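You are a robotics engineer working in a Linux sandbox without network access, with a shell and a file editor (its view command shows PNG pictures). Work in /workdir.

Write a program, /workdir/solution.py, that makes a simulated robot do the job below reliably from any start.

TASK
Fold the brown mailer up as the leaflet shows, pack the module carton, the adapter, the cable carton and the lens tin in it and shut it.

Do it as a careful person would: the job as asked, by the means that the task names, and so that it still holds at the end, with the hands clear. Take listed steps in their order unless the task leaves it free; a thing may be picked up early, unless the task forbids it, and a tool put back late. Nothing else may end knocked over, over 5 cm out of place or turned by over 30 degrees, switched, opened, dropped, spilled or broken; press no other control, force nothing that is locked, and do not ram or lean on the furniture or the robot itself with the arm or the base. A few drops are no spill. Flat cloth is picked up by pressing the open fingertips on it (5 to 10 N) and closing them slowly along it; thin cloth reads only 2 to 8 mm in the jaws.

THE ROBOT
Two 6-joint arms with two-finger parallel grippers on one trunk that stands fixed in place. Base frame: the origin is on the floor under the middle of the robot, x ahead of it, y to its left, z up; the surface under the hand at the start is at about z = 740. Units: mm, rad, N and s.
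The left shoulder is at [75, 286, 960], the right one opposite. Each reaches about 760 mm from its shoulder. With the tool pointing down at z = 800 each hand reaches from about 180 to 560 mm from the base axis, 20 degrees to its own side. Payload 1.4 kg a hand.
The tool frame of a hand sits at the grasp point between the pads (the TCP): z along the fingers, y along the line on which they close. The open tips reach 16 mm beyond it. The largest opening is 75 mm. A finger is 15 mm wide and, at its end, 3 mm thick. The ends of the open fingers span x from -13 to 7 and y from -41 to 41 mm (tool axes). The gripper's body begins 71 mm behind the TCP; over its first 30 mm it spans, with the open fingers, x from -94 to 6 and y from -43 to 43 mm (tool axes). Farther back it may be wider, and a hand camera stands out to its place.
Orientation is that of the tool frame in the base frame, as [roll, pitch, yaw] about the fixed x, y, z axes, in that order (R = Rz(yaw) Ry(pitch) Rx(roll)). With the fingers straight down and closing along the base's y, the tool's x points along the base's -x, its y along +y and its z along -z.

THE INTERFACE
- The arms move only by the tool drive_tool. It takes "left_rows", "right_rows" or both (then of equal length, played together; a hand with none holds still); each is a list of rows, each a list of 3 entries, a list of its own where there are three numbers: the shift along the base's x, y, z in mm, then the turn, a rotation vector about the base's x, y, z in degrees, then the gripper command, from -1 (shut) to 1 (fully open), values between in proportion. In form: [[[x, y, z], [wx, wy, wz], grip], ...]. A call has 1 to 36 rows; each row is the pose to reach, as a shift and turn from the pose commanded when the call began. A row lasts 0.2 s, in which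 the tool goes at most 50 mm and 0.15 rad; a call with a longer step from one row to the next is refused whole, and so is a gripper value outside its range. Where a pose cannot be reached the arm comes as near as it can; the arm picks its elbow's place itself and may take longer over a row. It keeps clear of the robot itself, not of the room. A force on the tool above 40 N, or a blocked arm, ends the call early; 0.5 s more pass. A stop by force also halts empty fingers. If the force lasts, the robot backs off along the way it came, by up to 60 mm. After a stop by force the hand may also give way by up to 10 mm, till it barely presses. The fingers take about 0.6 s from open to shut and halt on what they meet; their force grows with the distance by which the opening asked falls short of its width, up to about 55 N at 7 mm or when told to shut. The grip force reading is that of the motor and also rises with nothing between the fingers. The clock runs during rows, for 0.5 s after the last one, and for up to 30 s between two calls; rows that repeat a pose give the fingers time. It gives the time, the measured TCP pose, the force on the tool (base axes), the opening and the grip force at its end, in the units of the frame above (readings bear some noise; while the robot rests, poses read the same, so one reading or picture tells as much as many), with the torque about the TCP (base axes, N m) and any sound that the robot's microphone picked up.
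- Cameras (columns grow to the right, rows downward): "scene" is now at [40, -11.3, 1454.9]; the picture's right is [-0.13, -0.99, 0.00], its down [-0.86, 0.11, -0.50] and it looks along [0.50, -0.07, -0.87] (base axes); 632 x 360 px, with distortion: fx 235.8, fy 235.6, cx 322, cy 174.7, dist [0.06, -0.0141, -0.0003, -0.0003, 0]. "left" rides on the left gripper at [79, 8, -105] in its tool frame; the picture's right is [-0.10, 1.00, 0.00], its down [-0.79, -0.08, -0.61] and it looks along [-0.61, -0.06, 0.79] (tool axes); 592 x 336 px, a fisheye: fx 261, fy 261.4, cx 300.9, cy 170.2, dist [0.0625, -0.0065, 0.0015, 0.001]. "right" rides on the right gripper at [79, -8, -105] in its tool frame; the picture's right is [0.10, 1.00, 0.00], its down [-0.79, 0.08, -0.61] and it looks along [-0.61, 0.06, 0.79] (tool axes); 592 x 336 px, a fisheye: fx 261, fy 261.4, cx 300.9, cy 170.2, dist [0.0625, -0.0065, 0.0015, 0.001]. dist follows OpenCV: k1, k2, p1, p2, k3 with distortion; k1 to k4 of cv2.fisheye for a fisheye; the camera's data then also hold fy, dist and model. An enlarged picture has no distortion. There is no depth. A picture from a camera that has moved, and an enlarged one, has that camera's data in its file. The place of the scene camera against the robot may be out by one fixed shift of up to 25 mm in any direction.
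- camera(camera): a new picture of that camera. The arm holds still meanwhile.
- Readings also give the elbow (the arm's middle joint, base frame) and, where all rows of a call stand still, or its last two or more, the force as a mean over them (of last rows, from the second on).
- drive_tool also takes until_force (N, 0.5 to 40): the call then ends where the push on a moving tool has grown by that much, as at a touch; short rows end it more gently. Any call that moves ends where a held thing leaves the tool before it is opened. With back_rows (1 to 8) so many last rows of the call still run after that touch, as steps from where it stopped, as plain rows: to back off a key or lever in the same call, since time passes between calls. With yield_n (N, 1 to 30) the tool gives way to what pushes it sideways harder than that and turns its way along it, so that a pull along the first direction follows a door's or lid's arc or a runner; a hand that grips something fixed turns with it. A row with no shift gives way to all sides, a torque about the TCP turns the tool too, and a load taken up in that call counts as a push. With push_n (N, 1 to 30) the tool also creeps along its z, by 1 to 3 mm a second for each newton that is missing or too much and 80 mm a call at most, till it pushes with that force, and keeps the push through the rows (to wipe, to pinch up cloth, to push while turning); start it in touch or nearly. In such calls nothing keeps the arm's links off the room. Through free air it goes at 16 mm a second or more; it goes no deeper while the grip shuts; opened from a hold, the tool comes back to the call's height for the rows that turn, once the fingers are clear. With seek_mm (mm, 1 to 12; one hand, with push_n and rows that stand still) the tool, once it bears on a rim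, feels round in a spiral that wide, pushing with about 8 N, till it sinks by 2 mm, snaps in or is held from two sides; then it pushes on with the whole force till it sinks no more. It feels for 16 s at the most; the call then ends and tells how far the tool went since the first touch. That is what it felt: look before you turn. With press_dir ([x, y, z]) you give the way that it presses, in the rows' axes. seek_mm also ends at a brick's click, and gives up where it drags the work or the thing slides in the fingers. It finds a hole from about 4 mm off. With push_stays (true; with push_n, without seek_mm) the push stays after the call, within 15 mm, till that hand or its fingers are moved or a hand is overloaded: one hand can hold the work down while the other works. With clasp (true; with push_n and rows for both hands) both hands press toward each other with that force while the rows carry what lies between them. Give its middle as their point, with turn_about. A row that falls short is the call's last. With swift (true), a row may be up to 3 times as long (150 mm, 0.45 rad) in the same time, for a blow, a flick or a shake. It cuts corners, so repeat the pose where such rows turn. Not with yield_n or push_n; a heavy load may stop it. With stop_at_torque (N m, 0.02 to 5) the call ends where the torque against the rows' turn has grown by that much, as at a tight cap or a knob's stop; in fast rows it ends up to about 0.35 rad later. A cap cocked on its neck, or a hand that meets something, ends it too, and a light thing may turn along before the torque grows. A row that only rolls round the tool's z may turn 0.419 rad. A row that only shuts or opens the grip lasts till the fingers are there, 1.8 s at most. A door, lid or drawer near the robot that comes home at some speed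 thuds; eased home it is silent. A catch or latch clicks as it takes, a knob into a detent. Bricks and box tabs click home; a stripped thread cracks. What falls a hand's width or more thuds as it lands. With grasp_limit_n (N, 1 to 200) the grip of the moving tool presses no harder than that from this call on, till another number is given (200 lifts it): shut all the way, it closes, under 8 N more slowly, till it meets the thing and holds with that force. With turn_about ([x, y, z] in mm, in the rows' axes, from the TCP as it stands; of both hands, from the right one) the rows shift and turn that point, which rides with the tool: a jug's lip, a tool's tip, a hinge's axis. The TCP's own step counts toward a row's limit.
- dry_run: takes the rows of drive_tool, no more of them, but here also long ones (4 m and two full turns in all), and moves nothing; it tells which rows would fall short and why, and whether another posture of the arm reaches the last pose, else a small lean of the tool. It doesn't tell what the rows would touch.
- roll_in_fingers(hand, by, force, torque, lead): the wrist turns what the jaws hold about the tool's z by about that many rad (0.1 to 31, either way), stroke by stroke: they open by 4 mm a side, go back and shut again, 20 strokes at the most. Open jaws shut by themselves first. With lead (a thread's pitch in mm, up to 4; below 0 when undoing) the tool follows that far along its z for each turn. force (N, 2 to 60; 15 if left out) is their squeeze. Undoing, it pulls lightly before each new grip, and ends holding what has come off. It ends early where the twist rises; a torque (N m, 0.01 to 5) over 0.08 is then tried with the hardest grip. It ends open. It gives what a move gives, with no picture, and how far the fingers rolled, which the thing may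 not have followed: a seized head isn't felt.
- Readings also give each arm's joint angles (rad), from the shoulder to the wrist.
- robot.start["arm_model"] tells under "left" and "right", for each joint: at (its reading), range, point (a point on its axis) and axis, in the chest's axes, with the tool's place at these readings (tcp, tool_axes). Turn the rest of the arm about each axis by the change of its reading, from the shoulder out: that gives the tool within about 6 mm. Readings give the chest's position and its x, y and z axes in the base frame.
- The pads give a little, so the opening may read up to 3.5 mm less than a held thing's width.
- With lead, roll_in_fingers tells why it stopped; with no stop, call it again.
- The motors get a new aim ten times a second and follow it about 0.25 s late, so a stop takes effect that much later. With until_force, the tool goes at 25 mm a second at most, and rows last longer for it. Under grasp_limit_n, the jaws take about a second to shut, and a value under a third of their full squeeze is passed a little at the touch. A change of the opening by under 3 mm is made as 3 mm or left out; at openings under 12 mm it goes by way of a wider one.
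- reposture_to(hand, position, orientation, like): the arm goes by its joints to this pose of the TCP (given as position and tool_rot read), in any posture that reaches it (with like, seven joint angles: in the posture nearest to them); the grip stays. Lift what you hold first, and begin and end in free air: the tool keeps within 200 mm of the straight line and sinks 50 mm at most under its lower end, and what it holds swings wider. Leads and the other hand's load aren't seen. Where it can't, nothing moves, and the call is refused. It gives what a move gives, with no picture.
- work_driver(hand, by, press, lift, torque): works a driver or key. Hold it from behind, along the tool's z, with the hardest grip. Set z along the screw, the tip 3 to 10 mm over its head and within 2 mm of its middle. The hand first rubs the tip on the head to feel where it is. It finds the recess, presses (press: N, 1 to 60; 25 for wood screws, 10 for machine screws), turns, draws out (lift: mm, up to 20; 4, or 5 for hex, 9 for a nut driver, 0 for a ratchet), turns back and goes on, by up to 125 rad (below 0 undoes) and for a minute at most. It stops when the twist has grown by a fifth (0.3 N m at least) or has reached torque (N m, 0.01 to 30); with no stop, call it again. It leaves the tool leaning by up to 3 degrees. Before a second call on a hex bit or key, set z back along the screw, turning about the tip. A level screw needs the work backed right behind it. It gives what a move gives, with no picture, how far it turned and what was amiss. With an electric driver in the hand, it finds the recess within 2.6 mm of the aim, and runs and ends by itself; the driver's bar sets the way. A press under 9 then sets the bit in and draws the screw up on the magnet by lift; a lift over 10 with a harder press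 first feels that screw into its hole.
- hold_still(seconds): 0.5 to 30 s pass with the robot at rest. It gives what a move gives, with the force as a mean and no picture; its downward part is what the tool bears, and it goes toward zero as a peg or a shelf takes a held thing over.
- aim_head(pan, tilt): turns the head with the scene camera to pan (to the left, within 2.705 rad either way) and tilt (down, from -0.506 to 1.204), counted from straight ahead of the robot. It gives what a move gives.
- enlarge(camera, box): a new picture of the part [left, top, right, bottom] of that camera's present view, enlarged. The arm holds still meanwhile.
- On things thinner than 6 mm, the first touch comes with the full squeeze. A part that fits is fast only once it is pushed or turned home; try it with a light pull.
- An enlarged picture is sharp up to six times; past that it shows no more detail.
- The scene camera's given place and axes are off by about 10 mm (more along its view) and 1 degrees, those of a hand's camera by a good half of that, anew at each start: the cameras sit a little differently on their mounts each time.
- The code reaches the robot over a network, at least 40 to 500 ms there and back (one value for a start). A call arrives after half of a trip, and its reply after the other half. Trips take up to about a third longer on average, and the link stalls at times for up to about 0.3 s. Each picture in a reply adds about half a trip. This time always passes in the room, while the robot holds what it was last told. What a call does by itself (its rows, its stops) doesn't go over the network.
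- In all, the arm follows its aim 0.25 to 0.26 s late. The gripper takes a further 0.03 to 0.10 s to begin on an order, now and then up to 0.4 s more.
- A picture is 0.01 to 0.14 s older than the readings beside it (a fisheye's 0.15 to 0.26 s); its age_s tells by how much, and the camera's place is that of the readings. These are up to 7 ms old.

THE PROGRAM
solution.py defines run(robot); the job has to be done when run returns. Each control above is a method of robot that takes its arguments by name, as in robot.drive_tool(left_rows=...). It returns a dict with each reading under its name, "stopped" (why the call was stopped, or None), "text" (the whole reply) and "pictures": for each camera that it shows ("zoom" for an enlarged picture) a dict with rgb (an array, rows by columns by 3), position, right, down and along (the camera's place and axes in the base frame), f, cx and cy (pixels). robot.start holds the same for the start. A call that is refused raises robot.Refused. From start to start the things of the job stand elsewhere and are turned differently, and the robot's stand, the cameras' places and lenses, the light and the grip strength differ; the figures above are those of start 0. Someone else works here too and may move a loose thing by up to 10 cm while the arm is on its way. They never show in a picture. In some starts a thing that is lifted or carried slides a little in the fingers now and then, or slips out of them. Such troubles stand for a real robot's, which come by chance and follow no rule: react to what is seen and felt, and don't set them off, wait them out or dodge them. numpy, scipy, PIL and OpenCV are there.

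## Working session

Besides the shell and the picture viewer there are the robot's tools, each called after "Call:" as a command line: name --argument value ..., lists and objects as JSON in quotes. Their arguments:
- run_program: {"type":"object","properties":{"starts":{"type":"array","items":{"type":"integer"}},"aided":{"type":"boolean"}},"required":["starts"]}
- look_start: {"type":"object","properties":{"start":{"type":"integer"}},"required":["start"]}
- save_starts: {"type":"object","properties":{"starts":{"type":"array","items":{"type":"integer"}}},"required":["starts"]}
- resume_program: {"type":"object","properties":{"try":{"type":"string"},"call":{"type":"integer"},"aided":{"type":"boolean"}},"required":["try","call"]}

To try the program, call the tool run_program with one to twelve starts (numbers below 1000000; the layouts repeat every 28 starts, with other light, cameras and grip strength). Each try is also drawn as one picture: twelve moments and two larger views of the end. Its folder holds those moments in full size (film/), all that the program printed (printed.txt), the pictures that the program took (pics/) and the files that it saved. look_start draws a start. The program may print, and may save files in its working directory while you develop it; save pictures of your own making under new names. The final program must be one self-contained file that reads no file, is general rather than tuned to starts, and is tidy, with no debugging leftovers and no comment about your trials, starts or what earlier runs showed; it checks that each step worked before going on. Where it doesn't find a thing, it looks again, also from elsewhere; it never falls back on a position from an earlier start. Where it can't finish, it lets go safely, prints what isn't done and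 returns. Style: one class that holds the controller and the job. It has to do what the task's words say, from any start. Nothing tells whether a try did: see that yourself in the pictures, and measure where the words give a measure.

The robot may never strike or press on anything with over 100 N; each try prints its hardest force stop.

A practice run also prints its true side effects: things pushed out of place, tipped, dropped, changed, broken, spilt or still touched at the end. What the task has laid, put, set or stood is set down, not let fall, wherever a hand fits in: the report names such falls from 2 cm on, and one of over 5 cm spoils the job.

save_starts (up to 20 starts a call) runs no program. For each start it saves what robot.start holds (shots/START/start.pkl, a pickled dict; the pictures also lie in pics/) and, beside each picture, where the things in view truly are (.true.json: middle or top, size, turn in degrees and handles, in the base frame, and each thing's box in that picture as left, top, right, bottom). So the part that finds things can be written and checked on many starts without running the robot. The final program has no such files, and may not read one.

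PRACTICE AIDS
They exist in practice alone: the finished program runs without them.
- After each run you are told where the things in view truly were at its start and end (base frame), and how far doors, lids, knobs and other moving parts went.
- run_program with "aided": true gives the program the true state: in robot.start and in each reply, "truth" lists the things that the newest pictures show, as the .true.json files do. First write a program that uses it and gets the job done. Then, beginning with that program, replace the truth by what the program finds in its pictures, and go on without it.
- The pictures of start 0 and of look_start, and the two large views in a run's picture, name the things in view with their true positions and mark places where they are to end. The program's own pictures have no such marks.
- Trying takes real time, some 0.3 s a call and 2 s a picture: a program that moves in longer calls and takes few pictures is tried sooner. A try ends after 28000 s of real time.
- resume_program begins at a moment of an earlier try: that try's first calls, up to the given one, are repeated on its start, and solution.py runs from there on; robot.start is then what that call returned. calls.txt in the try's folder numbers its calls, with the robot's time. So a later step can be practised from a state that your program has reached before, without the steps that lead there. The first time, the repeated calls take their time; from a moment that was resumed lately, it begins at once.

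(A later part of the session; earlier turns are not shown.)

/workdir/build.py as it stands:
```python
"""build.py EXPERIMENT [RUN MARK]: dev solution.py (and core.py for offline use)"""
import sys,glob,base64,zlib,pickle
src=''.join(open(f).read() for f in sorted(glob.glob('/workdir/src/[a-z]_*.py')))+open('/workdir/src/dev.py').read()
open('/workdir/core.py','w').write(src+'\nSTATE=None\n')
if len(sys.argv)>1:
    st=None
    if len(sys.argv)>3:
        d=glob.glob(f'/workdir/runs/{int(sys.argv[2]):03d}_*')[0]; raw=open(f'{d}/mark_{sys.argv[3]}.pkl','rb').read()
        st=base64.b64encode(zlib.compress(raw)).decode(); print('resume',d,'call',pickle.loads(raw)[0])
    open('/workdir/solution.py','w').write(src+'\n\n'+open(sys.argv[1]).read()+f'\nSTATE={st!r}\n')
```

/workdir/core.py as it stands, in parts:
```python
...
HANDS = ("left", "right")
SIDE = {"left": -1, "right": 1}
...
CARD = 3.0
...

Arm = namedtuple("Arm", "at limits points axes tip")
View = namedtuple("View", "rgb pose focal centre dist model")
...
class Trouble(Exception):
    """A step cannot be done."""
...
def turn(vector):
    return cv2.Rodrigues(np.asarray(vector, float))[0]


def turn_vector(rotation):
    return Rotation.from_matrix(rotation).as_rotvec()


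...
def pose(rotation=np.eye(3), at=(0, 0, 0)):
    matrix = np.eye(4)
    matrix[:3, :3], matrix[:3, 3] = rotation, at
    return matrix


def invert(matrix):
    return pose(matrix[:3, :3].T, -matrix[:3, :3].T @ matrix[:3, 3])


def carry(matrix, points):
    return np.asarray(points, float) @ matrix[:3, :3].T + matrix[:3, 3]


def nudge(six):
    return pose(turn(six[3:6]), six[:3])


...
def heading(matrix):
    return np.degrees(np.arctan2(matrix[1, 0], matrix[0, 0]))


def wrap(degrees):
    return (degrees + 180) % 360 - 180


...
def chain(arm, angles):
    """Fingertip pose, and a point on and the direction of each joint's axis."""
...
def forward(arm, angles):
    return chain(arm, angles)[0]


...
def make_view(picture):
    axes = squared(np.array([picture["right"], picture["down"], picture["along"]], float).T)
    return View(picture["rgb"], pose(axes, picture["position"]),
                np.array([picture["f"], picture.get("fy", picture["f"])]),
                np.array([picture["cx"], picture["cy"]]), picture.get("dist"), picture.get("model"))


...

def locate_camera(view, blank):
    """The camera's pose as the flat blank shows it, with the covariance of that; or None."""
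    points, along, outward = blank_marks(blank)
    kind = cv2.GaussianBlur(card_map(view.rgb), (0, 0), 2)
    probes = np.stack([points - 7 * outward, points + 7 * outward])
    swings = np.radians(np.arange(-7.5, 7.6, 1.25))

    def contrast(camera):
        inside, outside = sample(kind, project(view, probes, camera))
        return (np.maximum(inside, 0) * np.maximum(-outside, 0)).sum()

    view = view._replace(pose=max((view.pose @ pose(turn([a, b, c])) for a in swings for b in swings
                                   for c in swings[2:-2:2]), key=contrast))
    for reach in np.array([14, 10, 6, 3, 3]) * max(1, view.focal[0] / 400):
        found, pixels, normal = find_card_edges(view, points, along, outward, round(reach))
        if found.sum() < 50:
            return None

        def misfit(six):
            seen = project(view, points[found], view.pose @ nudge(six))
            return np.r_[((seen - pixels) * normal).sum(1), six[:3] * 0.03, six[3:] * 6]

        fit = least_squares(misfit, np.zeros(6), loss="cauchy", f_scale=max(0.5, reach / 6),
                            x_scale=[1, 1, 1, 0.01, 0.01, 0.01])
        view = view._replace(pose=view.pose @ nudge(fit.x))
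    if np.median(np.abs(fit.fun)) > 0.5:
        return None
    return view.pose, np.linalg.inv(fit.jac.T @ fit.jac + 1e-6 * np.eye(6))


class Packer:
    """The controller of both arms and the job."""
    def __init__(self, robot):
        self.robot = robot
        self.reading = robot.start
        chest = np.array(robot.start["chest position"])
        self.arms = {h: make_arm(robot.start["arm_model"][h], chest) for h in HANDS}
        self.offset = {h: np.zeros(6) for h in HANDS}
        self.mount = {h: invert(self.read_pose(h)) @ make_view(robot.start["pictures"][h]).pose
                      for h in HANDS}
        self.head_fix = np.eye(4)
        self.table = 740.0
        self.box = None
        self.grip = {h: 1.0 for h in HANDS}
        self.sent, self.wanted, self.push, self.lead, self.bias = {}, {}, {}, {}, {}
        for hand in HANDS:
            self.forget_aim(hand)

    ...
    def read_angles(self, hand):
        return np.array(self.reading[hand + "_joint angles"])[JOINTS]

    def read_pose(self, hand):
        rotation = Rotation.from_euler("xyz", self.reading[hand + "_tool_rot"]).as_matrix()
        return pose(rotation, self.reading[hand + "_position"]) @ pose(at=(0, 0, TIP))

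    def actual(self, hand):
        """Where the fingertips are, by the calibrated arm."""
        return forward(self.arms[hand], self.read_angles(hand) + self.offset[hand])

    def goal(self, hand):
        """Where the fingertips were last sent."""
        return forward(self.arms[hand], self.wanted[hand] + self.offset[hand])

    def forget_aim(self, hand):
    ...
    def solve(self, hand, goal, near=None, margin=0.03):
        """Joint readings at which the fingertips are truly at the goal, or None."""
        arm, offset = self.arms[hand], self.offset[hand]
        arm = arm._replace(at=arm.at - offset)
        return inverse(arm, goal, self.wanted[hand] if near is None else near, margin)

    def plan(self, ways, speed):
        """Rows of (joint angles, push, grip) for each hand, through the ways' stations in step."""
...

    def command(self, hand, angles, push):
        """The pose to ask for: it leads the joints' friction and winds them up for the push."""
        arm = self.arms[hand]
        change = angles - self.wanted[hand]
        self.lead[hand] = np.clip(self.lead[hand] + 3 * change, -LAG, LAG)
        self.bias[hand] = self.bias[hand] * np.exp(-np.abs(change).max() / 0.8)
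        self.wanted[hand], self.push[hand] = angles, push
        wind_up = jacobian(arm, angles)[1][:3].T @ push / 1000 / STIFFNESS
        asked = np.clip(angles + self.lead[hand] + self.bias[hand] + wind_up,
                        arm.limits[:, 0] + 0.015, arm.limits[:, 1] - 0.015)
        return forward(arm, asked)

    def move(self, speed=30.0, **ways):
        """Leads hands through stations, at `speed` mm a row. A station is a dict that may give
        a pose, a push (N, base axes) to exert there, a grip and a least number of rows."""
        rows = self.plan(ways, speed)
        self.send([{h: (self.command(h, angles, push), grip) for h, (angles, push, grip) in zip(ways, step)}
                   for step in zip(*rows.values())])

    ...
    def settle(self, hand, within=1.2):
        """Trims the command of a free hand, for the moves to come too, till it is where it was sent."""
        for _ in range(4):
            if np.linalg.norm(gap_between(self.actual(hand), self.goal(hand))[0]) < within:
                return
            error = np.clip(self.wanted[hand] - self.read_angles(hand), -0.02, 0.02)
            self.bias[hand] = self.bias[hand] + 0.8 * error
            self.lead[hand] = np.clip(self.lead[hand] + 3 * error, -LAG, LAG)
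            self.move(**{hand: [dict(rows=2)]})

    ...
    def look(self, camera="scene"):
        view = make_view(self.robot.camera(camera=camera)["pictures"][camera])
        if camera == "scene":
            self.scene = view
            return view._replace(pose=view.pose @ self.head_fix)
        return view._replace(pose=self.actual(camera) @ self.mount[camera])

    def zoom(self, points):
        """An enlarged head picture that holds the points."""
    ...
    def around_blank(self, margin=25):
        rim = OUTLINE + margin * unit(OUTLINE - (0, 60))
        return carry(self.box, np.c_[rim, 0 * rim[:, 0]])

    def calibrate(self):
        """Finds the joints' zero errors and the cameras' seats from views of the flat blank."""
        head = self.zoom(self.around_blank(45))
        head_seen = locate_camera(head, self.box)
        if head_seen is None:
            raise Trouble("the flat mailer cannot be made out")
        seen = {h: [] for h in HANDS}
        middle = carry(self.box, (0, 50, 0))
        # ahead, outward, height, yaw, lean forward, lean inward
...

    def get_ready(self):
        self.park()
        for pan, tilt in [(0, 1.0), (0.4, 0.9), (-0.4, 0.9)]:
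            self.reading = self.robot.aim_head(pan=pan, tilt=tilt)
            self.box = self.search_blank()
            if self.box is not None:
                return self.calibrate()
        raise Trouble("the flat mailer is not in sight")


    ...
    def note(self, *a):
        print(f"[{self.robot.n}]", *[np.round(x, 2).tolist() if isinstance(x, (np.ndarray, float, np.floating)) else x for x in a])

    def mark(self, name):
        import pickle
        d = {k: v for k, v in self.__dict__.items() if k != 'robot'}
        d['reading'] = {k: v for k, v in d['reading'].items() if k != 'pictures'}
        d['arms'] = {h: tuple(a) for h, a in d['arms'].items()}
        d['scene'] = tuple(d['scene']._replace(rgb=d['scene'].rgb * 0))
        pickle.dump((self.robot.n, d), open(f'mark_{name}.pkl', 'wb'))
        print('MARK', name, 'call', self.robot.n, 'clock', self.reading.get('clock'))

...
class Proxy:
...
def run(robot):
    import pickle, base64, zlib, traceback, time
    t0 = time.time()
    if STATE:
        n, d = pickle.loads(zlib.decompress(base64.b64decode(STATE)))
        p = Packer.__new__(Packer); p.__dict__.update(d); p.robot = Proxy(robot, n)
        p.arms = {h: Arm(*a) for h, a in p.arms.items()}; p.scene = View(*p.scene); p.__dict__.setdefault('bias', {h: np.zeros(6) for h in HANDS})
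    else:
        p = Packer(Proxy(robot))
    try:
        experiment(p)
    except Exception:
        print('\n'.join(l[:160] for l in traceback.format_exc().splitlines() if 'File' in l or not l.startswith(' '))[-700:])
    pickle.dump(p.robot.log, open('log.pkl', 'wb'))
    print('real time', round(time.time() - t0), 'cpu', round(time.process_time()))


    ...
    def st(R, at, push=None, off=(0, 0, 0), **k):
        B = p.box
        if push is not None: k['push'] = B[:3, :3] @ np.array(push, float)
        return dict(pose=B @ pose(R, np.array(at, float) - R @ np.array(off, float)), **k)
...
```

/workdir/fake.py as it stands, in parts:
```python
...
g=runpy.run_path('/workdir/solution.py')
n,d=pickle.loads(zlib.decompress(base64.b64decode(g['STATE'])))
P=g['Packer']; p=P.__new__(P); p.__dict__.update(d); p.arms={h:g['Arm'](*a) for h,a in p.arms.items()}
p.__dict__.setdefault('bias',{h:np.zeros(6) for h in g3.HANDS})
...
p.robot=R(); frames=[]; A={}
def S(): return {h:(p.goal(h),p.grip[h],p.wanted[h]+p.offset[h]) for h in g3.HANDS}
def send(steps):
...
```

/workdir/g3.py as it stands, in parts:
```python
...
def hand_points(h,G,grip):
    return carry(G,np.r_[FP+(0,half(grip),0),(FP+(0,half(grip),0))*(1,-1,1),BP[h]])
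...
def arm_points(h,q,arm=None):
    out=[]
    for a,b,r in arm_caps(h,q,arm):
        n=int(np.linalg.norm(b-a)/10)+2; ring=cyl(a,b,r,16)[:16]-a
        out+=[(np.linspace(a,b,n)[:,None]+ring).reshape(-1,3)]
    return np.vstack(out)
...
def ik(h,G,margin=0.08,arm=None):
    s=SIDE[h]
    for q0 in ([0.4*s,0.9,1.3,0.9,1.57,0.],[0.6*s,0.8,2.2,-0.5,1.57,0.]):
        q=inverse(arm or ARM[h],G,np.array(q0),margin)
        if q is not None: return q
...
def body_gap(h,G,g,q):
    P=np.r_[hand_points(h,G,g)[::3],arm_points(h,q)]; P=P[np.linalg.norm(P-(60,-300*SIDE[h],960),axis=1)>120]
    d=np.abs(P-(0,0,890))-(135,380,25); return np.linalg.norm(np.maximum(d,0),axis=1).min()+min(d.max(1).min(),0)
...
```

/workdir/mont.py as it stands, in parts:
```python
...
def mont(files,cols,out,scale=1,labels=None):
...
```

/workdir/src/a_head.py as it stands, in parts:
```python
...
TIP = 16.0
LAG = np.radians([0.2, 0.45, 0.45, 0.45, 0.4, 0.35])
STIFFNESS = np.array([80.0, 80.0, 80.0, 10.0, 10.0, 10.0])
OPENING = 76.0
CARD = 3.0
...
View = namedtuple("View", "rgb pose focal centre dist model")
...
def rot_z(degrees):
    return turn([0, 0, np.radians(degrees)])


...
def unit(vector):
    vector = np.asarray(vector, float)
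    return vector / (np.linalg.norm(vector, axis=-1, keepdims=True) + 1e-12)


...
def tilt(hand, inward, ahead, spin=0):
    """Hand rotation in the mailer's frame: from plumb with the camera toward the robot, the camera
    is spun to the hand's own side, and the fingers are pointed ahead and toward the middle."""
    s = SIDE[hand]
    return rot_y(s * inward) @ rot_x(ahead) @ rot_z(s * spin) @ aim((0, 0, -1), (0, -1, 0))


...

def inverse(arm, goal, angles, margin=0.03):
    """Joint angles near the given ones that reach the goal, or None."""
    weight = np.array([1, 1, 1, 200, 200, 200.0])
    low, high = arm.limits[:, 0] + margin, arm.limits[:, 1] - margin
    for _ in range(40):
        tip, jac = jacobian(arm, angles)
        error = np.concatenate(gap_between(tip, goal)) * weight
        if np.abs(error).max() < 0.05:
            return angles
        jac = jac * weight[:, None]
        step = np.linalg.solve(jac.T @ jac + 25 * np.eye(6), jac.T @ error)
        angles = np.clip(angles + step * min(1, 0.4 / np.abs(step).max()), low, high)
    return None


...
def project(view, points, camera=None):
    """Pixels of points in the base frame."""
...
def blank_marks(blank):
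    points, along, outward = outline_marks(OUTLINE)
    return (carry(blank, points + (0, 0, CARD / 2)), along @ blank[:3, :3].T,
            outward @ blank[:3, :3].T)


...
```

```bash
cd /workdir && cat > c4.py <<'EOF'
from core import *
import pickle,sys
np.set_printoptions(precision=3,suppress=True,linewidth=200)
D=pickle.load(open('tmp/calobs.pkl','rb'))
sets=[(s,h) for s in D for h in HANDS]
def regress(arm,q):
    """torque on each joint per unit mass at several points"""
    tip,P,A=chain(arm,q)
    C=[((P[1]+P[2])/2,2),((P[2]+P[3])/2,3),((P[3]+P[4])/2,4),(carry(tip,(-44,0,-180)),5),(carry(tip,(0,0,0)),6),(carry(tip,(100,0,0)),6),(carry(tip,(0,0,-100)),6)]
    return np.array([[A[j]@np.cross(c-P[j],(0,0,-9.81))/1000 if j<n else 0 for j in range(6)] for c,n in C])
pre={}
for s,h in sets:
    d=D[s]; arm=Arm(*d['arms'][h]); obs=d['obs'][h]
    play=np.diag([0.3]*3+[0.001]*3)**2
    pre[s,h]=dict(arm=arm,q=np.array([o['q'] for o in obs]),lead=np.array([o['lead'] for o in obs]),G=np.array([regress(arm,o['q']) for o in obs]),W=[np.linalg.inv(np.linalg.cholesky(o['cov']*0.5+play)) for o in obs],cam=[invert(o['cam']) for o in obs],mount=d['mount'][h])
own=np.r_[[0.04]*6,4,4,9,[0.01]*3,[20]*3,[0.02]*3]
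sh0=np.r_[0.0007,0.0006,0.006,0.006,0.006, -30,-130, 0.002,0.002,0.002, 0.6,0,0,0,0,0, 0.03]
shs=np.r_[0.001,0.001,0.01,0.01,0.01, 20,30, 0.003,0.003,0.003, 0.5,.3,.3,.3,.3,.3,0.02]
def dq(P,sh):
    cx,cz=sh[5:7]; m=np.array([1.47,0.98,0.47,0.4,0.8*(1-cx/100+cz/100),0.8*cx/100,-0.8*cz/100])
    T=np.einsum('k,ikj->ij',m,P['G'])
    return np.r_[0,sh[:5]]*T+np.r_[0,0,0,sh[7:10]]*np.tanh(T/sh[16])-sh[10:16]*P['lead']
def res(P,x,sh):
    Q=P['q']+x[:6]+dq(P,sh); c=pose(at=(400,0,800)); Bs=c@nudge(x[12:18])@invert(c); M=P['mount']@nudge(x[6:12]); out=[]
    for q,W,cam in zip(Q,P['W'],P['cam']):
        e=cam@Bs@forward(P['arm'],q)@M; out.append(W@np.r_[e[:3,3],turn_vector(e[:3,:3])])
    return np.concatenate(out)
X={k:own*0 for k in sets}; sh=sh0.copy()
for it in range(4):
    n=len(sets)*18+len(sh); H=np.zeros((n,n)); g=np.zeros(n); chi=[]
    for i,k in enumerate(sets):
        r=res(pre[k],X[k],sh); chi.append(r.std()); J=np.zeros((len(r),n))
        for j in range(18): e=own*0; e[j]=own[j]*1e-3; J[:,18*i+j]=(res(pre[k],X[k]+e,sh)-r)*1e3
        for j in range(len(sh)): e=sh*0; e[j]=shs[j]*1e-3; J[:,n-len(sh)+j]=(res(pre[k],X[k],sh+e)-r)*1e3
        H+=J.T@J; g+=J.T@r
    z=np.r_[np.concatenate([X[k]/own for k in sets]),(sh-sh0)/shs]; H+=np.eye(n); g+=z; st=-np.linalg.solve(H,g)
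    for i,k in enumerate(sets): X[k]=X[k]+st[18*i:18*i+18]*own
    sh=sh+st[-len(sh):]*shs; sh[16]=max(sh[16],0.01); print(np.array(chi))
sd=np.sqrt(np.diag(np.linalg.inv(H)))[-len(sh):]*shs
sc=np.r_[[1000]*5,1,1,[1000]*3,[1]*7]
print(sh*sc);print(sd*sc)
for k in sets: print(k,np.round(X[k]*np.r_[[57.3]*6,1,1,1,[57.3]*3,1,1,1,[57.3]*3],1))
EOF
python3 c4.py
```

```text
[ 9.178 15.097 23.367 11.763 26.022 22.592]
[0.864 0.884 0.974 0.901 1.293 0.979]
[0.814 0.829 0.827 0.857 0.76  0.852]
[0.817 0.829 0.826 0.852 0.762 0.848]
[   0.67     0.712    5.894   11.714    5.886  -37.796 -128.594    2.177    1.718    1.166    0.639    0.048    0.029    0.037    0.047    0.07     0.059]
[ 0.063  0.108  0.652  2.77   9.746  1.753 12.844  0.25   0.375  0.883  0.023  0.011  0.012  0.016  0.017  0.018  0.013]
(22, 'left') [ 0.3 -0.2  0.5  1.1  1.3  1.5 -4.4  3.2 -4.6 -0.1 -0.1  0.1  9.5 -2.5  2.7 -0.  -0.7 -0.2]
(22, 'right') [-0.4  0.5 -0.3  1.7 -0.4  1.5 -0.7  1.1 11.9 -0.3 -0.1  0.1  7.6  1.7  2.1 -0.1 -1.2 -0. ]
(7, 'left') [ 0.3  0.1  0.7  3.4  1.5  1.2 -2.9 -2.   3.   0.3 -0.2 -0.1 18.8 -3.   2.2  0.3 -1.2 -0.3]
(7, 'right') [-0.2  0.5  0.3 -0.2 -0.2  1.3 -0.2 -0.7  8.3 -0.2  0.   0.1  5.3  0.4  6.3 -0.1 -1.4  0. ]
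(4, 'left') [ -0.1  -0.5  -0.3  -2.8  -1.   -0.6   7.    1.8  11.8  -0.2   0.4  -0.  -11.4   0.7  -0.5   0.1  -0.2   0.2]
(4, 'right') [ 0.1  0.9 -0.5 -2.  -0.2  3.7 -1.5 -3.6 -3.6  0.3 -0.4  0.1 -4.7 -2.7  7.4 -0.1 -1.3 -0. ]
```

```bash
cd /workdir && python3 -c "
import json,glob
for s in range(28):
    f=glob.glob(f'shots/{s}/**/*scene*.true.json',recursive=True)[0]
    T=json.load(open(f)); T=T if isinstance(T,list) else T.get('things',T)
    o=''
    for t in T:
        n=t['name']
        if n.startswith('brown mailer '): continue
        c=t.get('centre') or t.get('top')
        o+=f\" {n.split()[0][:4]}{n.split()[-1][:2]}({c[0]:.0f},{c[1]:.0f},{t.get('yaw',0):.0f})\"
    print(s,o)
"; ls shots/4 shots/4/* | head -20
```

```text
0  browma(531,-45,105) moduca(432,346,-134) adapad(611,278,-99) cablca(369,-280,-149) lensti(402,-369,123)
1  browma(480,-51,58) moduca(521,236,-141) adapad(720,74,66) cablca(653,-279,140) lensti(410,-397,-25)
2  browma(387,106,-92) moduca(273,311,36) adapad(570,326,91) cablca(593,-310,123) lensti(362,-304,119)
3  browma(529,52,124) moduca(658,346,-87) adapad(515,348,177) cablca(536,-235,-141) lensti(376,-201,117)
4  browma(469,-13,-95) moduca(560,412,-91) adapad(460,298,-128) cablca(516,-383,75) lensti(606,-279,-121)
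5  browma(468,42,162) moduca(527,389,-85) adapad(626,237,63) cablca(334,-318,-13) lensti(512,-352,46) powele(405,507,0) powele(405,602,0) powepl(519,532,-90) powepl(519,483,-90) powepl(519,578,-90)
6  browma(472,-78,-90) moduca(427,249,-25) adapad(521,197,169) cablca(583,-457,169) lensti(603,-331,-129)
7  browma(457,-149,-82) moduca(434,144,95) adapad(546,165,-14) cablca(726,-362,-165) lensti(604,-345,-71) powele(455,452,0) powele(455,357,0) powepl(569,428,-90) powepl(569,382,-90) powepl(569,477,-90) powepl(569,333,-90) powepl(569,525,-90)
8  browma(427,-63,-66) moduca(479,312,-51) adapad(631,172,-152) cablca(369,-303,-142) lensti(554,-407,12)
9  browma(463,132,-103) moduca(468,423,-69) adapad(640,329,-134) cablca(614,-194,-68) lensti(389,-272,19)
10  browma(388,-138,-92) moduca(289,73,165) adapad(425,251,145) cablca(478,-383,-80) lensti(605,-340,-90)
11  browma(473,-18,-66) moduca(517,203,148) adapad(624,375,-36) cablca(542,-405,-18) lensti(715,-155,-31) powele(455,457,0) powele(455,552,0)
12  browma(468,-203,-28) moduca(370,248,118) adapad(593,324,85) cablca(667,-380,-92) lensti(345,-362,-92)
13  browma(503,30,37) moduca(586,377,-170) adapad(720,334,64) cablca(665,-188,9) lensti(520,-236,-85) powele(455,558,0) powele(455,653,0)
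14  browma(437,32,-74) moduca(524,287,164) adapad(354,341,119) cablca(626,-132,-116) lensti(447,-262,-24)
15  browma(453,117,-70) moduca(354,468,-14) adapad(657,350,175) cablca(403,-214,49) lensti(518,-149,109)
16  browma(460,-132,-102) moduca(512,175,-67) adapad(437,285,98) cablca(425,-464,-133) lensti(522,-396,156) powele(405,502,0) powele(405,407,0) powepl(519,478,-90) powepl(519,432,-90) powepl(519,527,-90) powepl(519,383,-90)
17  browma(451,-11,-107) moduca(643,140,-127) adapad(482,271,36) cablca(568,-377,-177) lensti(453,-361,60)
18  browma(481,3,-91) moduca(364,194,-56) adapad(375,317,77) cablca(551,-321,179) lensti(412,-327,-11)
19  browma(462,-112,-107) moduca(519,193,135) adapad(374,109,-107) cablca(600,-405,180) lensti(423,-390,-129)
20  browma(370,-34,-82) moduca(398,260,-173) adapad(593,224,175) cablca(380,-377,88) lensti(603,-204,48)
21  browma(389,-119,-108) moduca(498,149,-65) adapad(727,163,147) cablca(517,-385,-88) lensti(450,-445,-79) powele(405,452,0) powele(405,357,0) powepl(519,428,-90) powepl(519,477,-90) powepl(519,382,-90) powepl(519,525,-90)
22  browma(412,-28,-84) moduca(461,290,171) adapad(561,253,-27) cablca(342,-373,-92) lensti(613,-226,114) powele(405,407,0)
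23  browma(446,-72,-66) moduca(473,197,-71) adapad(607,213,46) cablca(671,-278,-119) lensti(413,-322,152) powele(405,452,0) powele(405,357,0) powepl(519,428,-90) powepl(519,477,-90) powepl(519,382,-90) powepl(519,525,-90) powepl(519,333,-90)
24  browma(391,20,-35) moduca(301,265,90) adapad(377,453,-159) cablca(497,-197,-33) lensti(316,-177,172)
25  browma(441,19,-76) moduca(426,339,44) adapad(510,243,-102) cablca(413,-360,-101) lensti(503,-301,-3)
26  browma(449,66,-94) moduca(530,408,-109) adapad(663,355,122) cablca(625,-183,-25) lensti(552,-140,-57)
27  browma(410,-9,-69) moduca(495,318,120) adapad(598,270,-57) cablca(584,-377,13) lensti(455,-285,-86)
shots/4/start.pkl

shots/4:
pics
start.pkl

shots/4/pics:
000_left.json
000_left.png
000_left.true.json
000_right.json
000_right.png
000_right.true.json
000_scene.json
000_scene.png
000_scene.true.json
```

```bash
cd /workdir && python3 - <<'EOF'
import re
a=open('src/a_head.py').read()
a=a.replace('''LAG = np.radians([0.2, 0.45, 0.45, 0.45, 0.4, 0.35])
STIFFNESS = np.array([80.0, 80.0, 80.0, 10.0, 10.0, 10.0])
''','''TABLE = 740.0
LAG = np.radians([0.33, 0.45, 0.45, 0.45, 0.4, 0.35])     # a joint trails its command by this much
PLAY = 0.0022                                             # rad, in each gear
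STIFFNESS = np.array([80.0, 80.0, 80.0, 10.0, 10.0, 10.0])  # N m / rad, of the motors
FLEX = np.array([0.69, 0.69, 0.69, 6.2, 6.2, 6.2]) / 1000   # rad / N m, of the gears
WEIGHTS = np.array([14.4, 9.6, 4.6, 3.9, 7.8])              # N, of the links from the upper arm out
''')
a=a.replace('''def inverse(arm, goal''','''def sag(arm, angles):
    """How far the links' weight turns each joint beyond its motor."""
    tip, points, axes = chain(arm, angles)
    centres = np.vstack([(points[1:4] + points[2:5]) / 2, carry(tip, [(-44, 0, -180), (-38, 0, -129)])])
    borne = np.triu(np.ones((6, 5)), -1) * WEIGHTS
    lever = (borne @ centres - borne.sum(1)[:, None] * points) / 1000
    torque = axes[:, 1] * lever[:, 0] - axes[:, 0] * lever[:, 1]
    return FLEX * torque + PLAY * np.tanh(torque / 0.06)


def corrected(arm, errors):
    """The arm with its joints' zeros and the seat of its base put right."""
    middle = pose(at=(400, 0, 800))
    seat = middle @ nudge(errors[6:12]) @ invert(middle)
    return Arm(arm.at - errors[:6], arm.limits, carry(seat, arm.points), arm.axes @ seat[:3, :3].T,
               seat @ arm.tip)


def inverse(arm, goal''')
open('src/a_head.py','w').write(a)
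EOF
python3 build.py && cat > c5.py <<'EOF'
from g3 import *
D=pickle.load(open('tmp/calobs.pkl','rb')); d=D[4]
h='right'; s=1; arm=Arm(*d['arms'][h]); mount=d['mount'][h]; view=View(*d['obs'][h][0]['view'])
B=pose(rot_z(-90),(420,0,741.5)); pts,along,outw=blank_marks(B)
own=np.r_[[0.008]*3,[0.04]*3,[12,4,5],[0.005,0.015,0.005],4,4,9,[0.007]*3]
def Jac(q,M):
    G=forward(arm,q)@M; J=np.zeros((6,18))
    for j in range(18):
        x=own*0; x[j]=own[j]*1e-3; e=invert(G)@forward(corrected(arm,x),q)@M@(nudge(x[12:]) if M is mount else np.eye(4)); J[:,j]=np.r_[e[:3,3],turn_vector(e[:3,:3])]*1e3
    return J
def info(G,q):
    cam=G@mount; px=project(view,pts,cam); ok=((px>(30,12))&(px<(562,324))).all(1)&~((px[:,1]>190)&(np.abs(px[:,0]-300)<150))
    if ok.mean()<0.5: return None
    t=project(view,pts+along,cam)-px; n=unit(np.c_[t[:,1],-t[:,0]]); J=np.zeros((ok.sum(),6))
    for j in range(6):
        e=np.zeros(6); e[j]=1e-4; J[:,j]=((project(view,pts,cam@nudge(e))-px)*n).sum(1)[ok]*1e4
    W=np.linalg.inv(np.linalg.cholesky(np.linalg.inv(J.T@J)*0.5+np.diag([0.3]*3+[0.001]*3)**2)); A=W@Jac(q,mount); return A.T@A
rng=np.random.default_rng(0); C=[]
while len(C)<900:
    a=np.round([rng.uniform(-15,60),rng.uniform(-15,80),rng.uniform(-60,120),rng.uniform(100,230),rng.uniform(-130,80),rng.uniform(55,190)],-1)
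    G=B@pose(tilt(h,*a[:3]),a[3:]); P=hand_points(h,G,1)
    if P[:,2].min()<740+52 or -P[:,1].max()<55 or G[0,3]<300 or -G[2,2]<0.25: continue
    q=ik(h,G,0.22)
    if q is None or q[2]>2.7 or body_gap(h,G,1,q)<45 or arm_points(h,q)[:,2].min()<810: continue
    I=info(G,q)
    if I is not None: C.append((a,q,I))
T=[]
for a in [(20,27,0,22,-5,3),(48,0,0,136,90,12),(25,42,20,70,25,12),(45,10,90,95,-20,12),(-1,-2,-2,220,-30,0),(22,18,0,170,-26,40),(0,18,0,101,-26,10),(55,-2,0,125,80,108),(45,58,50,50,50,108),(55,3,0,89,-8,60),(0,25,90,28,57,180),(0,58,0,-20,-30,90),(0,45,0,37,27,10),(0,-5,90,30,-20,10),(0,0,0,300,0,10),(0,20,0,300,150,10)]:
    G=B@pose(tilt(h,*a[:3]),a[3:]); q=ik(h,G,0.03)
    if q is not None: T.append(Jac(q,np.eye(4))[:3])
T=np.vstack(T); TT=T.T@T/(len(T)/3)
cost=lambda H:np.sqrt(np.trace(np.linalg.solve(H,TT)))
sel=[]
for n in range(12):
    H=np.eye(18)+sum(C[i][2] for i in sel); sel.append(min((i for i in range(len(C)) if i not in sel),key=lambda i:cost(H+C[i][2])))
    if n in(5,7,9,11):
        for _ in range(2):
            for k in range(len(sel)):
                H=np.eye(18)+sum(C[i][2] for j,i in enumerate(sel) if j!=k); sel[k]=min((i for i in range(len(C)) if i not in sel or i==sel[k]),key=lambda i:cost(H+C[i][2]))
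        print(n+1,cost(np.eye(18)+sum(C[i][2] for i in sel)),[tuple(int(x) for x in C[i][0]) for i in sel])
for i in sel: print(C[i][0],C[i][1])
pickle.dump(C,open('tmp/cand.pkl','wb'))
EOF
time python3 c5.py
```

```text
6 0.5564399442632056 [(20, 70, 80, 180, 80, 170), (0, -10, 0, 130, -50, 100), (50, -10, 90, 170, 60, 100), (40, -10, -60, 200, -70, 80), (-10, 10, 110, 180, -110, 80), (10, 60, -10, 130, 30, 80)]
8 0.49824320129204364 [(20, 70, 80, 180, 80, 170), (0, -10, 0, 130, -50, 100), (60, -10, 80, 160, 10, 80), (40, -10, -60, 200, -70, 80), (-10, 10, 110, 180, -110, 80), (10, 60, -10, 130, 30, 80), (50, 40, -20, 130, -10, 90), (60, -10, 30, 120, 60, 90)]
10 0.4646444523813402 [(0, 70, 60, 200, 30, 190), (0, -10, 0, 130, -50, 100), (60, -10, 80, 160, 10, 80), (40, -10, -60, 200, -70, 80), (-10, 10, 110, 180, -110, 80), (10, 60, -10, 130, 30, 80), (50, 40, -20, 130, -10, 90), (60, -10, 30, 120, 60, 90), (40, 50, 120, 150, 50, 130), (-10, -10, 110, 180, -40, 110)]
12 0.44234267969107544 [(0, 70, 60, 200, 30, 190), (0, -10, 0, 130, -50, 100), (60, -10, 80, 160, 10, 80), (40, -10, -60, 200, -70, 80), (-10, 10, 110, 180, -110, 80), (10, 60, -10, 130, 30, 80), (50, 40, -20, 130, -10, 90), (60, -10, 30, 120, 60, 90), (40, 50, 120, 150, 50, 130), (-10, -10, 110, 180, -40, 110), (50, -10, 90, 170, 60, 100), (10, 60, -10, 110, -20, 100)]
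[ -0.  70.  60. 200.  30. 190.] [ 0.55  0.    2.61 -0.64  2.08 -0.84]
[  0. -10.   0. 130. -50. 100.] [0.42 0.71 1.4  1.19 1.5  0.41]
[ 60. -10.  80. 160.  10.  80.] [ 0.02  0.81  1.51  1.13  0.54 -1.66]
[ 40. -10. -60. 200. -70.  80.] [-0.12  0.65  1.88  0.92  0.92  0.75]
[ -10.   10.  110.  180. -110.   80.] [ 0.76  0.23  2.24  0.66  1.82 -1.18]
[ 10.  60. -10. 130.  30.  80.] [ 0.5   0.34  2.55 -0.77  1.92  0.58]
[ 50.  40. -20. 130. -10.  90.] [ 0.12  0.38  2.65 -0.85  1.04  1.09]
[ 60. -10.  30. 120.  60.  90.] [ 0.08  1.15  0.9   1.3   0.53 -0.66]
[ 40.  50. 120. 150.  50. 130.] [ 0.42  0.21  2.58 -0.7   1.51 -1.3 ]
[-10. -10. 110. 180. -40. 110.] [ 0.52  0.59  1.56  1.23  1.63 -1.38]
[ 50. -10.  90. 170.  60. 100.] [ 0.05  0.88  1.19  1.29  0.71 -1.71]
[ 10.  60. -10. 110. -20. 100.] [ 0.67  0.16  2.65 -0.65  2.06  0.68]
real	0m17.961s
user	0m17.575s
sys	0m0.373s
```

```bash
cd /workdir && cat mont.py; for r in 024 042 043 045 050 051; do ls runs/${r}_start4/pics | grep png | tr '\n' ' '; echo; done
```

```text
import cv2, numpy as np, sys
def mont(files,cols,out,scale=1,labels=None):
    ims=[cv2.imread(f) if isinstance(f,str) else f for f in files]
    h=max(i.shape[0] for i in ims); w=max(i.shape[1] for i in ims)
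    rows=(len(ims)+cols-1)//cols
    M=np.zeros((rows*h,cols*w,3),np.uint8)
    for k,i in enumerate(ims):
        i=i.copy()
        if labels: cv2.putText(i,str(labels[k]),(5,20),0,0.7,(0,255,255),2)
        M[(k//cols)*h:(k//cols)*h+i.shape[0],(k%cols)*w:(k%cols)*w+i.shape[1]]=i
    if scale!=1: M=cv2.resize(M,None,fx=scale,fy=scale,interpolation=cv2.INTER_AREA if scale<1 else cv2.INTER_CUBIC)
    cv2.imwrite(out,M)
046_zoom.png 114_zoom.png 
116_zoom.png 269_zoom.png 
267_zoom.png 
273_zoom.png 
275_zoom.png 
338_zoom.png 
```

```bash
cd /workdir && python3 -c "
from mont import mont
mont(['runs/024_start4/pics/114_zoom.png','runs/042_start4/pics/269_zoom.png','runs/043_start4/pics/267_zoom.png','runs/045_start4/pics/273_zoom.png','runs/050_start4/pics/275_zoom.png','runs/051_start4/pics/338_zoom.png'],2,'tmp/a.png')"; cat runs/045_start4/pics/273_zoom.json | head -c 600
```

```text
{"position": [45.3, -0.1, 1459.1], "right": [-0.0011, -1.0, 0.0], "down": [-0.8411, 0.0009, -0.5409], "along": [0.5409, -0.0006, -0.8411], "f": 878.7, "cx": 312.9, "cy": 124.3, "age_s": 0.031}
```

View /workdir/tmp/a.png

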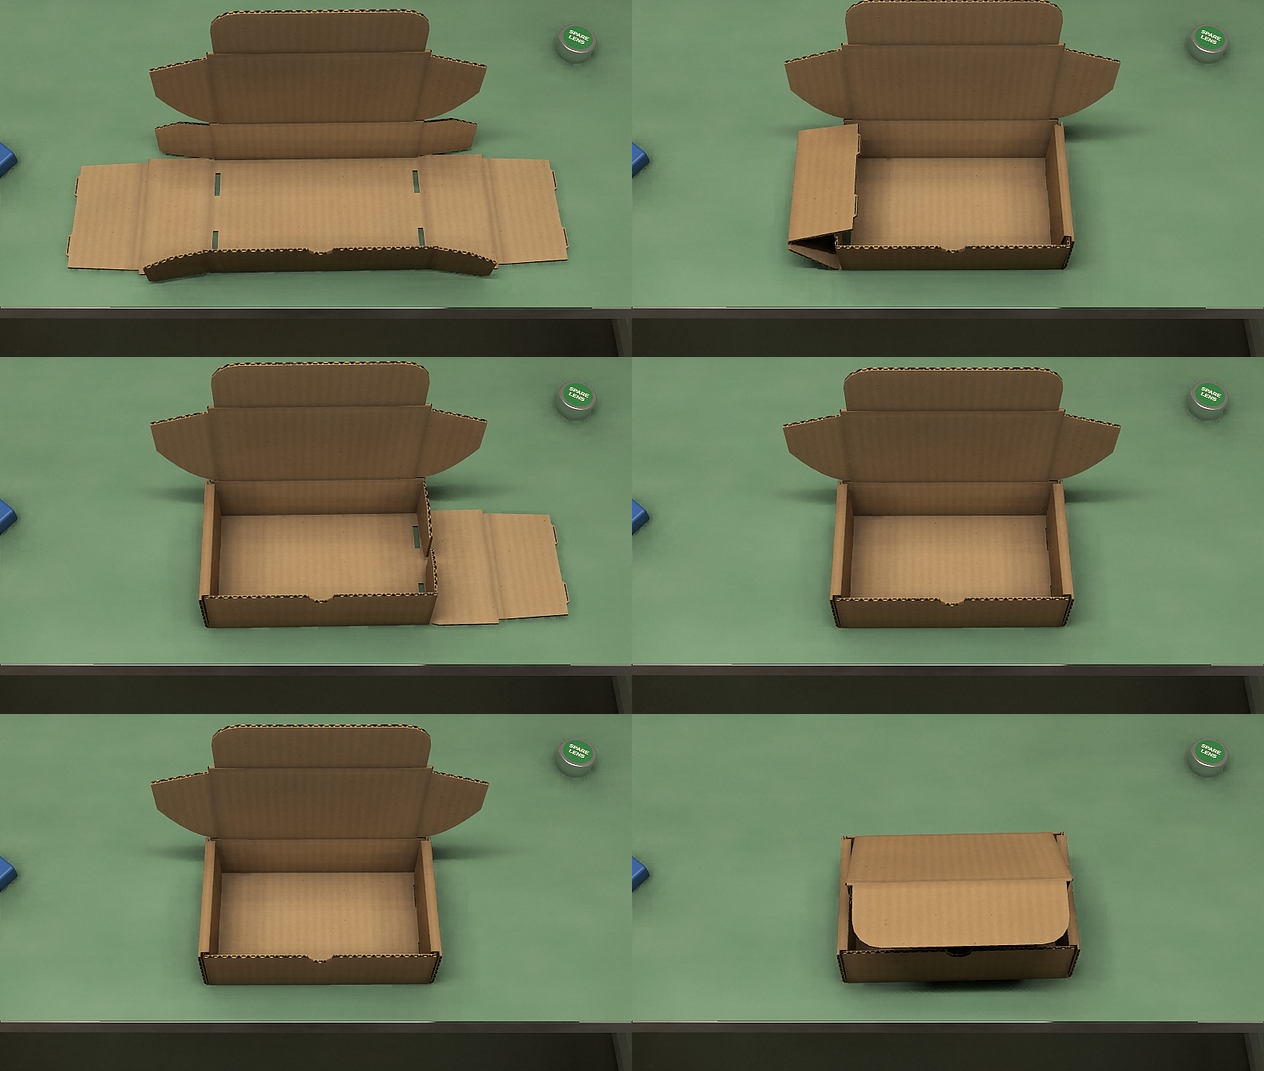

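```bash
cd /workdir && python3 - <<'EOF'
b=open('src/b_ctl.py').read()
b=b.replace('''        self.offset = {h: np.zeros(6) for h in HANDS}
        self.mount = {h: invert(self.read_pose(h)) @ make_view(robot.start["pictures"][h]).pose
                      for h in HANDS}
        self.head_fix = np.eye(4)
        self.table = 740.0
''','''        self.told_mount = {h: invert(self.read_pose(h)) @ make_view(robot.start["pictures"][h]).pose
                           for h in HANDS}
        self.true, self.mount, self.head_fix = dict(self.arms), dict(self.told_mount), np.eye(4)
        self.sightings, self.placings = [], []
''')
b=b.replace('''    def actual(self, hand):
        """Where the fingertips are, by the calibrated arm."""
        return forward(self.arms[hand], self.read_angles(hand) + self.offset[hand])

    def goal(self, hand):
        """Where the fingertips were last sent."""
        return forward(self.arms[hand], self.wanted[hand] + self.offset[hand])
''','''    def link_angles(self, hand):
        """The readings, less the play by which the upright first joint trails its motor."""
        return self.read_angles(hand) - np.eye(6)[0] * PLAY * self.lead[hand][0] / LAG[0]

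    def tip_at(self, hand, angles):
        return forward(self.true[hand], angles + sag(self.true[hand], angles))

    def actual(self, hand):
        """Where the fingertips are, by the calibrated arm."""
        return self.tip_at(hand, self.link_angles(hand))

    def goal(self, hand):
        """Where the fingertips were last sent."""
        return self.tip_at(hand, self.wanted[hand])
''')
b=b.replace('''        arm, offset = self.arms[hand], self.offset[hand]
        arm = arm._replace(at=arm.at - offset)
        return inverse(arm, goal, self.wanted[hand] if near is None else near, margin)
''','''        angles = inverse(self.true[hand], goal, self.wanted[hand] if near is None else near, margin)
        return None if angles is None else angles - sag(self.true[hand], angles)
''')
b=b.replace("self.wanted[hand] - self.read_angles(hand), -0.02","self.wanted[hand] - self.link_angles(hand), -0.02")
b=b.replace('self.table','TABLE')
i=b.index('    def calibrate(self):'); j=b.index('    def get_ready(self):')
b=b[:i]+'''    def calibrate(self, stations):
        """Finds the arms' errors and the cameras' seats from views of the flat blank."""
        head = self.zoom(self.around_blank(45))
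        head_seen = locate_camera(head, self.box)
        if head_seen is None:
            raise Trouble("the flat mailer cannot be made out")
        self.box = head.pose @ invert(head_seen[0]) @ self.box if self.placings else self.box
        self.box = level(self.box)
        head_seen = invert(self.box) @ locate_camera(head, self.box)[0]
        self.placings.append(self.box)
        middle, shots = carry(self.box, (0, 60, 0)), []
        frame = pose(rot_z(-90), (np.clip(middle[0] - 60, 400, 440), 0.5 * middle[1], TABLE))
        for inward, ahead, spin, u, v, w in stations:
            goals = {h: frame @ pose(tilt(h, inward, ahead, spin), (SIDE[h] * u, v, w)) for h in HANDS}
            ways = {h: [dict(pose=goal, grip=1), dict(rows=2)] for h, goal in goals.items() if self.reaches(h, goal)}
            if ways:
                self.move(**ways)
            shots += [(h, self.link_angles(h), self.look(h)) for h in ways]
        earlier = list(self.sightings)
        for search in (True, False):
            self.sightings = list(earlier)
            for hand, angles, view in shots:
                found = locate_camera(view._replace(pose=self.tip_at(hand, angles) @ self.mount[hand]), self.box, search)
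                if found is not None:
                    weight = np.linalg.inv(np.linalg.cholesky(found[1] / 2 + np.diag([0.3] * 3 + [0.001] * 3) ** 2))
                    self.sightings.append((hand, angles, len(self.placings) - 1, invert(found[0]) @ self.box, weight))
            if min(sum(seen[0] == h for seen in self.sightings) for h in HANDS) < 4:
                raise Trouble("the hands' cameras do not see the flat mailer")
            self.fit_calibration()
        self.head_fix = self.head_fix @ invert(head.pose) @ self.box @ head_seen

    def fit_calibration(self):
        own = np.r_[[0.008] * 3, [0.04] * 3, 12, 4, 5, 0.005, 0.015, 0.005, 4, 4, 9, [0.007] * 3]
        spread = np.r_[own, own, [30, 30, 0.05] * len(self.placings)]
        sagged = [angles + sag(self.true[hand], angles) for hand, angles, *_ in self.sightings]

        def unpack(x):
            errors = dict(zip(HANDS, x[:36].reshape(2, 18)))
            return ({h: corrected(self.arms[h], errors[h]) for h in HANDS},
                    {h: self.told_mount[h] @ nudge(errors[h][12:]) for h in HANDS},
                    [blank @ nudge([u, v, 0, 0, 0, yaw]) for blank, (u, v, yaw) in zip(self.placings, x[36:].reshape(-1, 3))])

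        def misfit(x):
            (arms, mounts, blanks), parts = unpack(x), [x / spread]
            for (hand, _, placing, seen, weight), angles in zip(self.sightings, sagged):
                error = seen @ invert(blanks[placing]) @ forward(arms[hand], angles) @ mounts[hand]
                parts.append(weight @ np.r_[error[:3, 3], cv2.Rodrigues(error[:3, :3])[0].ravel()])
            return np.concatenate(parts)

        start = least_squares(misfit, 0 * spread, x_scale=spread, max_nfev=4).x
        fit = least_squares(misfit, start, x_scale=spread, loss="soft_l1", f_scale=2, ftol=1e-3)
        self.true, self.mount, self.placings = unpack(fit.x)
        self.box = self.placings[-1]
        self.note('calibration', len(self.sightings), fit.fun[len(spread):].std(), np.degrees(fit.x[3:6]), np.degrees(fit.x[21:24]), self.box[:2, 3], heading(self.box))

'''+b[j:]
b=b.replace("return self.calibrate()","return self.calibrate(SURVEY)")
b=b.replace('''    def command(self''','''    def reaches(self, hand, *goals):
        """Whether the hand can go through these poses."""
        try:
            self.plan({hand: [dict(pose=goal) for goal in goals]}, 60)
        except Trouble:
            return False
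        return True

    def command(self''')
open('src/b_ctl.py','w').write(b)
a=open('src/a_head.py').read()
a=a.replace('''def wrap(degrees)''','''def level(matrix):
    """The nearest pose of a card that lies on the table."""
    return pose(rot_z(heading(matrix)), (*matrix[:2, 3], TABLE + CARD / 2))


def wrap(degrees)''')
a=a.replace('''Arm = namedtuple''','''# Where the hands look at the blank from: inward, ahead and spin as in tilt(), then u, v and w.
SURVEY = [(40, -10, -60, 200, -70, 80), (0, -10, 0, 130, -50, 100), (-10, 10, 110, 180, -110, 80),
          (60, -10, 80, 160, 10, 80), (60, -10, 30, 120, 60, 90), (50, 40, -20, 130, -10, 90),
          (10, 60, -10, 130, 30, 80), (20, 70, 80, 180, 80, 170)]

Arm = namedtuple''',1)
a=a.replace('def locate_camera(view, blank):','def locate_camera(view, blank, search=True):')
a=a.replace('np.arange(-7.5, 7.6, 1.25)','np.arange(-12, 12.1, 1.5)')
a=a.replace('''    view = view._replace(pose=max((view.pose @ pose(turn([a, b, c])) for a in swings for b in swings
                                   for c in swings[2:-2:2]), key=contrast))
''','''    if search:
        view = view._replace(pose=max((view.pose @ pose(turn([a, b, c])) for a in swings for b in swings
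                                       for c in swings[4:-4:2]), key=contrast))
''')
open('src/a_head.py','w').write(a)
d=open('src/dev.py').read()
d=d.replace("d['arms'] = {h: tuple(a) for h, a in d['arms'].items()}","d['arms'] = {h: tuple(a) for h, a in d['arms'].items()}; d['true'] = {h: tuple(a) for h, a in d['true'].items()}")
d=d.replace("p.arms = {h: Arm(*a) for h, a in p.arms.items()};","p.arms = {h: Arm(*a) for h, a in p.arms.items()}; p.true = {h: Arm(*a) for h, a in p.true.items()};")
d=d.replace("p.table","TABLE")
open('src/dev.py','w').write(d)
f=open('fake.py').read()
f=f.replace("p.arms={h:g['Arm'](*a) for h,a in p.arms.items()}","p.arms={h:g['Arm'](*a) for h,a in p.arms.items()}; p.true={h:g['Arm'](*a) for h,a in p.true.items()}").replace("p.wanted[h]+p.offset[h])","p.wanted[h]+p.arms[h].at-p.true[h].at)")
open('fake.py','w').write(f)
EOF
python3 build.py
cat > c6.py <<'EOF'
# convert old marks of start 4 to the new model, using the 32-view data of run 52
from core import *
import pickle,time,glob
d=pickle.load(open('runs/052_start4/cal.pkl','rb'))
p=Packer.__new__(Packer); p.arms={h:Arm(*a) for h,a in d['arms'].items()}; p.true=dict(p.arms); p.told_mount=d['mount']; p.mount=dict(d['mount']); p.note=lambda *a:print(*[np.round(x,2) if not isinstance(x,str) else x for x in a])
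p.box=d['box']; p.placings=[p.box]
for search in (True,False):
    p.sightings=[]; t=time.time()
    for h,q,v,lead in d['views']:
        q=q-np.eye(6)[0]*PLAY*lead[0]/np.radians(0.2); f=locate_camera(View(*v)._replace(pose=p.tip_at(h,q)@p.mount[h]),p.box,search)
        if f is not None: p.sightings.append((h,q,0,invert(f[0])@p.box,np.linalg.inv(np.linalg.cholesky(f[1]/2+np.diag([0.3]*3+[0.001]*3)**2))))
    print(time.time()-t); p.fit_calibration(); print(time.time()-t)
head=View(*d['head']); fix=invert(head.pose)@locate_camera(head,p.box)[0]
print(np.round(fix,3))
n,m=pickle.load(open('runs/045_start4/mark_end.pkl','rb'))
print(m.keys()); print(np.round(m['head_fix'],3)); print(m['box'][:3,3],heading(m['box']), m['table'])
for h in HANDS:
  for a in [(20,27,0,22,-5,3),(48,0,0,136,90,12),(0,18,0,101,-26,10),(45,58,50,50,50,108),(55,3,0,89,-8,60),(0,25,90,28,57,180),(0,58,0,-20,-30,90)]:
    G=m['box']@pose(tilt(h,*a[:3]),(SIDE[h]*a[3],a[4],a[5])); arm=p.arms[h]; q=inverse(arm._replace(at=arm.at-m['offset'][h]),G,np.array([0.4*SIDE[h],0.9,1.3,0.9,1.57,0.]))
    if q is not None: print(h,a,np.round(carry(invert(m['box']),p.tip_at(h,q)[:3,3])-carry(invert(m['box']),G[:3,3]),1))
pickle.dump(dict(true={h:tuple(a) for h,a in p.true.items()},mount=p.mount,told_mount=p.told_mount,head_fix=fix,sightings=[],placings=[]),open('tmp/cal4.pkl','wb'))
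EOF
python3 c6.py
```

```text
10.543250322341919
calibration 64 0.83 [-2.8  -1.01 -0.41] [-1.97 -0.15  3.93] [476.7  -12.88] -95.23
13.064810991287231
3.2615416049957275
calibration 64 0.81 [-2.87 -1.04 -0.4 ] [-2.07 -0.16  3.94] [477.17 -12.94] -95.21
5.869176149368286
[[ 1.000e+00  3.000e-03  1.200e-02  3.540e-01]
 [-3.000e-03  1.000e+00 -6.000e-03 -6.530e+00]
 [-1.200e-02  6.000e-03  1.000e+00  1.559e+01]
 [ 0.000e+00  0.000e+00  0.000e+00  1.000e+00]]
dict_keys(['reading', 'arms', 'offset', 'mount', 'head_fix', 'table', 'box', 'grip', 'sent', 'wanted', 'push', 'lead', 'scene', 'shown'])
[[ 1.0000e+00 -1.0000e-03  1.5000e-02  4.1000e-01]
 [ 1.0000e-03  1.0000e+00 -6.0000e-03 -8.5260e+00]
 [-1.5000e-02  6.0000e-03  1.0000e+00  1.6614e+01]
 [ 0.0000e+00  0.0000e+00  0.0000e+00  1.0000e+00]]
[426.53345198 -15.65302928 741.49905562] -90.48943133663307 739.9990556239765
left (20, 27, 0, 22, -5, 3) [-1.9 -2.4 -1.1]
left (48, 0, 0, 136, 90, 12) [-2.7 -2.6 -0.9]
left (0, 18, 0, 101, -26, 10) [-1.1 -2.5 -0.5]
left (45, 58, 50, 50, 50, 108) [-1.2 -2.6 -1.8]
left (55, 3, 0, 89, -8, 60) [-2.2 -1.7 -0.5]
left (0, 25, 90, 28, 57, 180) [-1.5 -4.  -1.9]
left (0, 58, 0, -20, -30, 90) [-0.9 -2.8 -2. ]
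right (20, 27, 0, 22, -5, 3) [-0.7 -1.9 -0.8]
right (48, 0, 0, 136, 90, 12) [-2.4 -1.   0.6]
right (0, 18, 0, 101, -26, 10) [-1.6 -1.1  0.1]
right (45, 58, 50, 50, 50, 108) [-2.9 -2.3 -1. ]
right (55, 3, 0, 89, -8, 60) [-1.7 -0.9  1.2]
right (0, 25, 90, 28, 57, 180) [-3.2 -3.7 -1.9]
right (0, 58, 0, -20, -30, 90) [-1.5 -2.3 -2.3]
```

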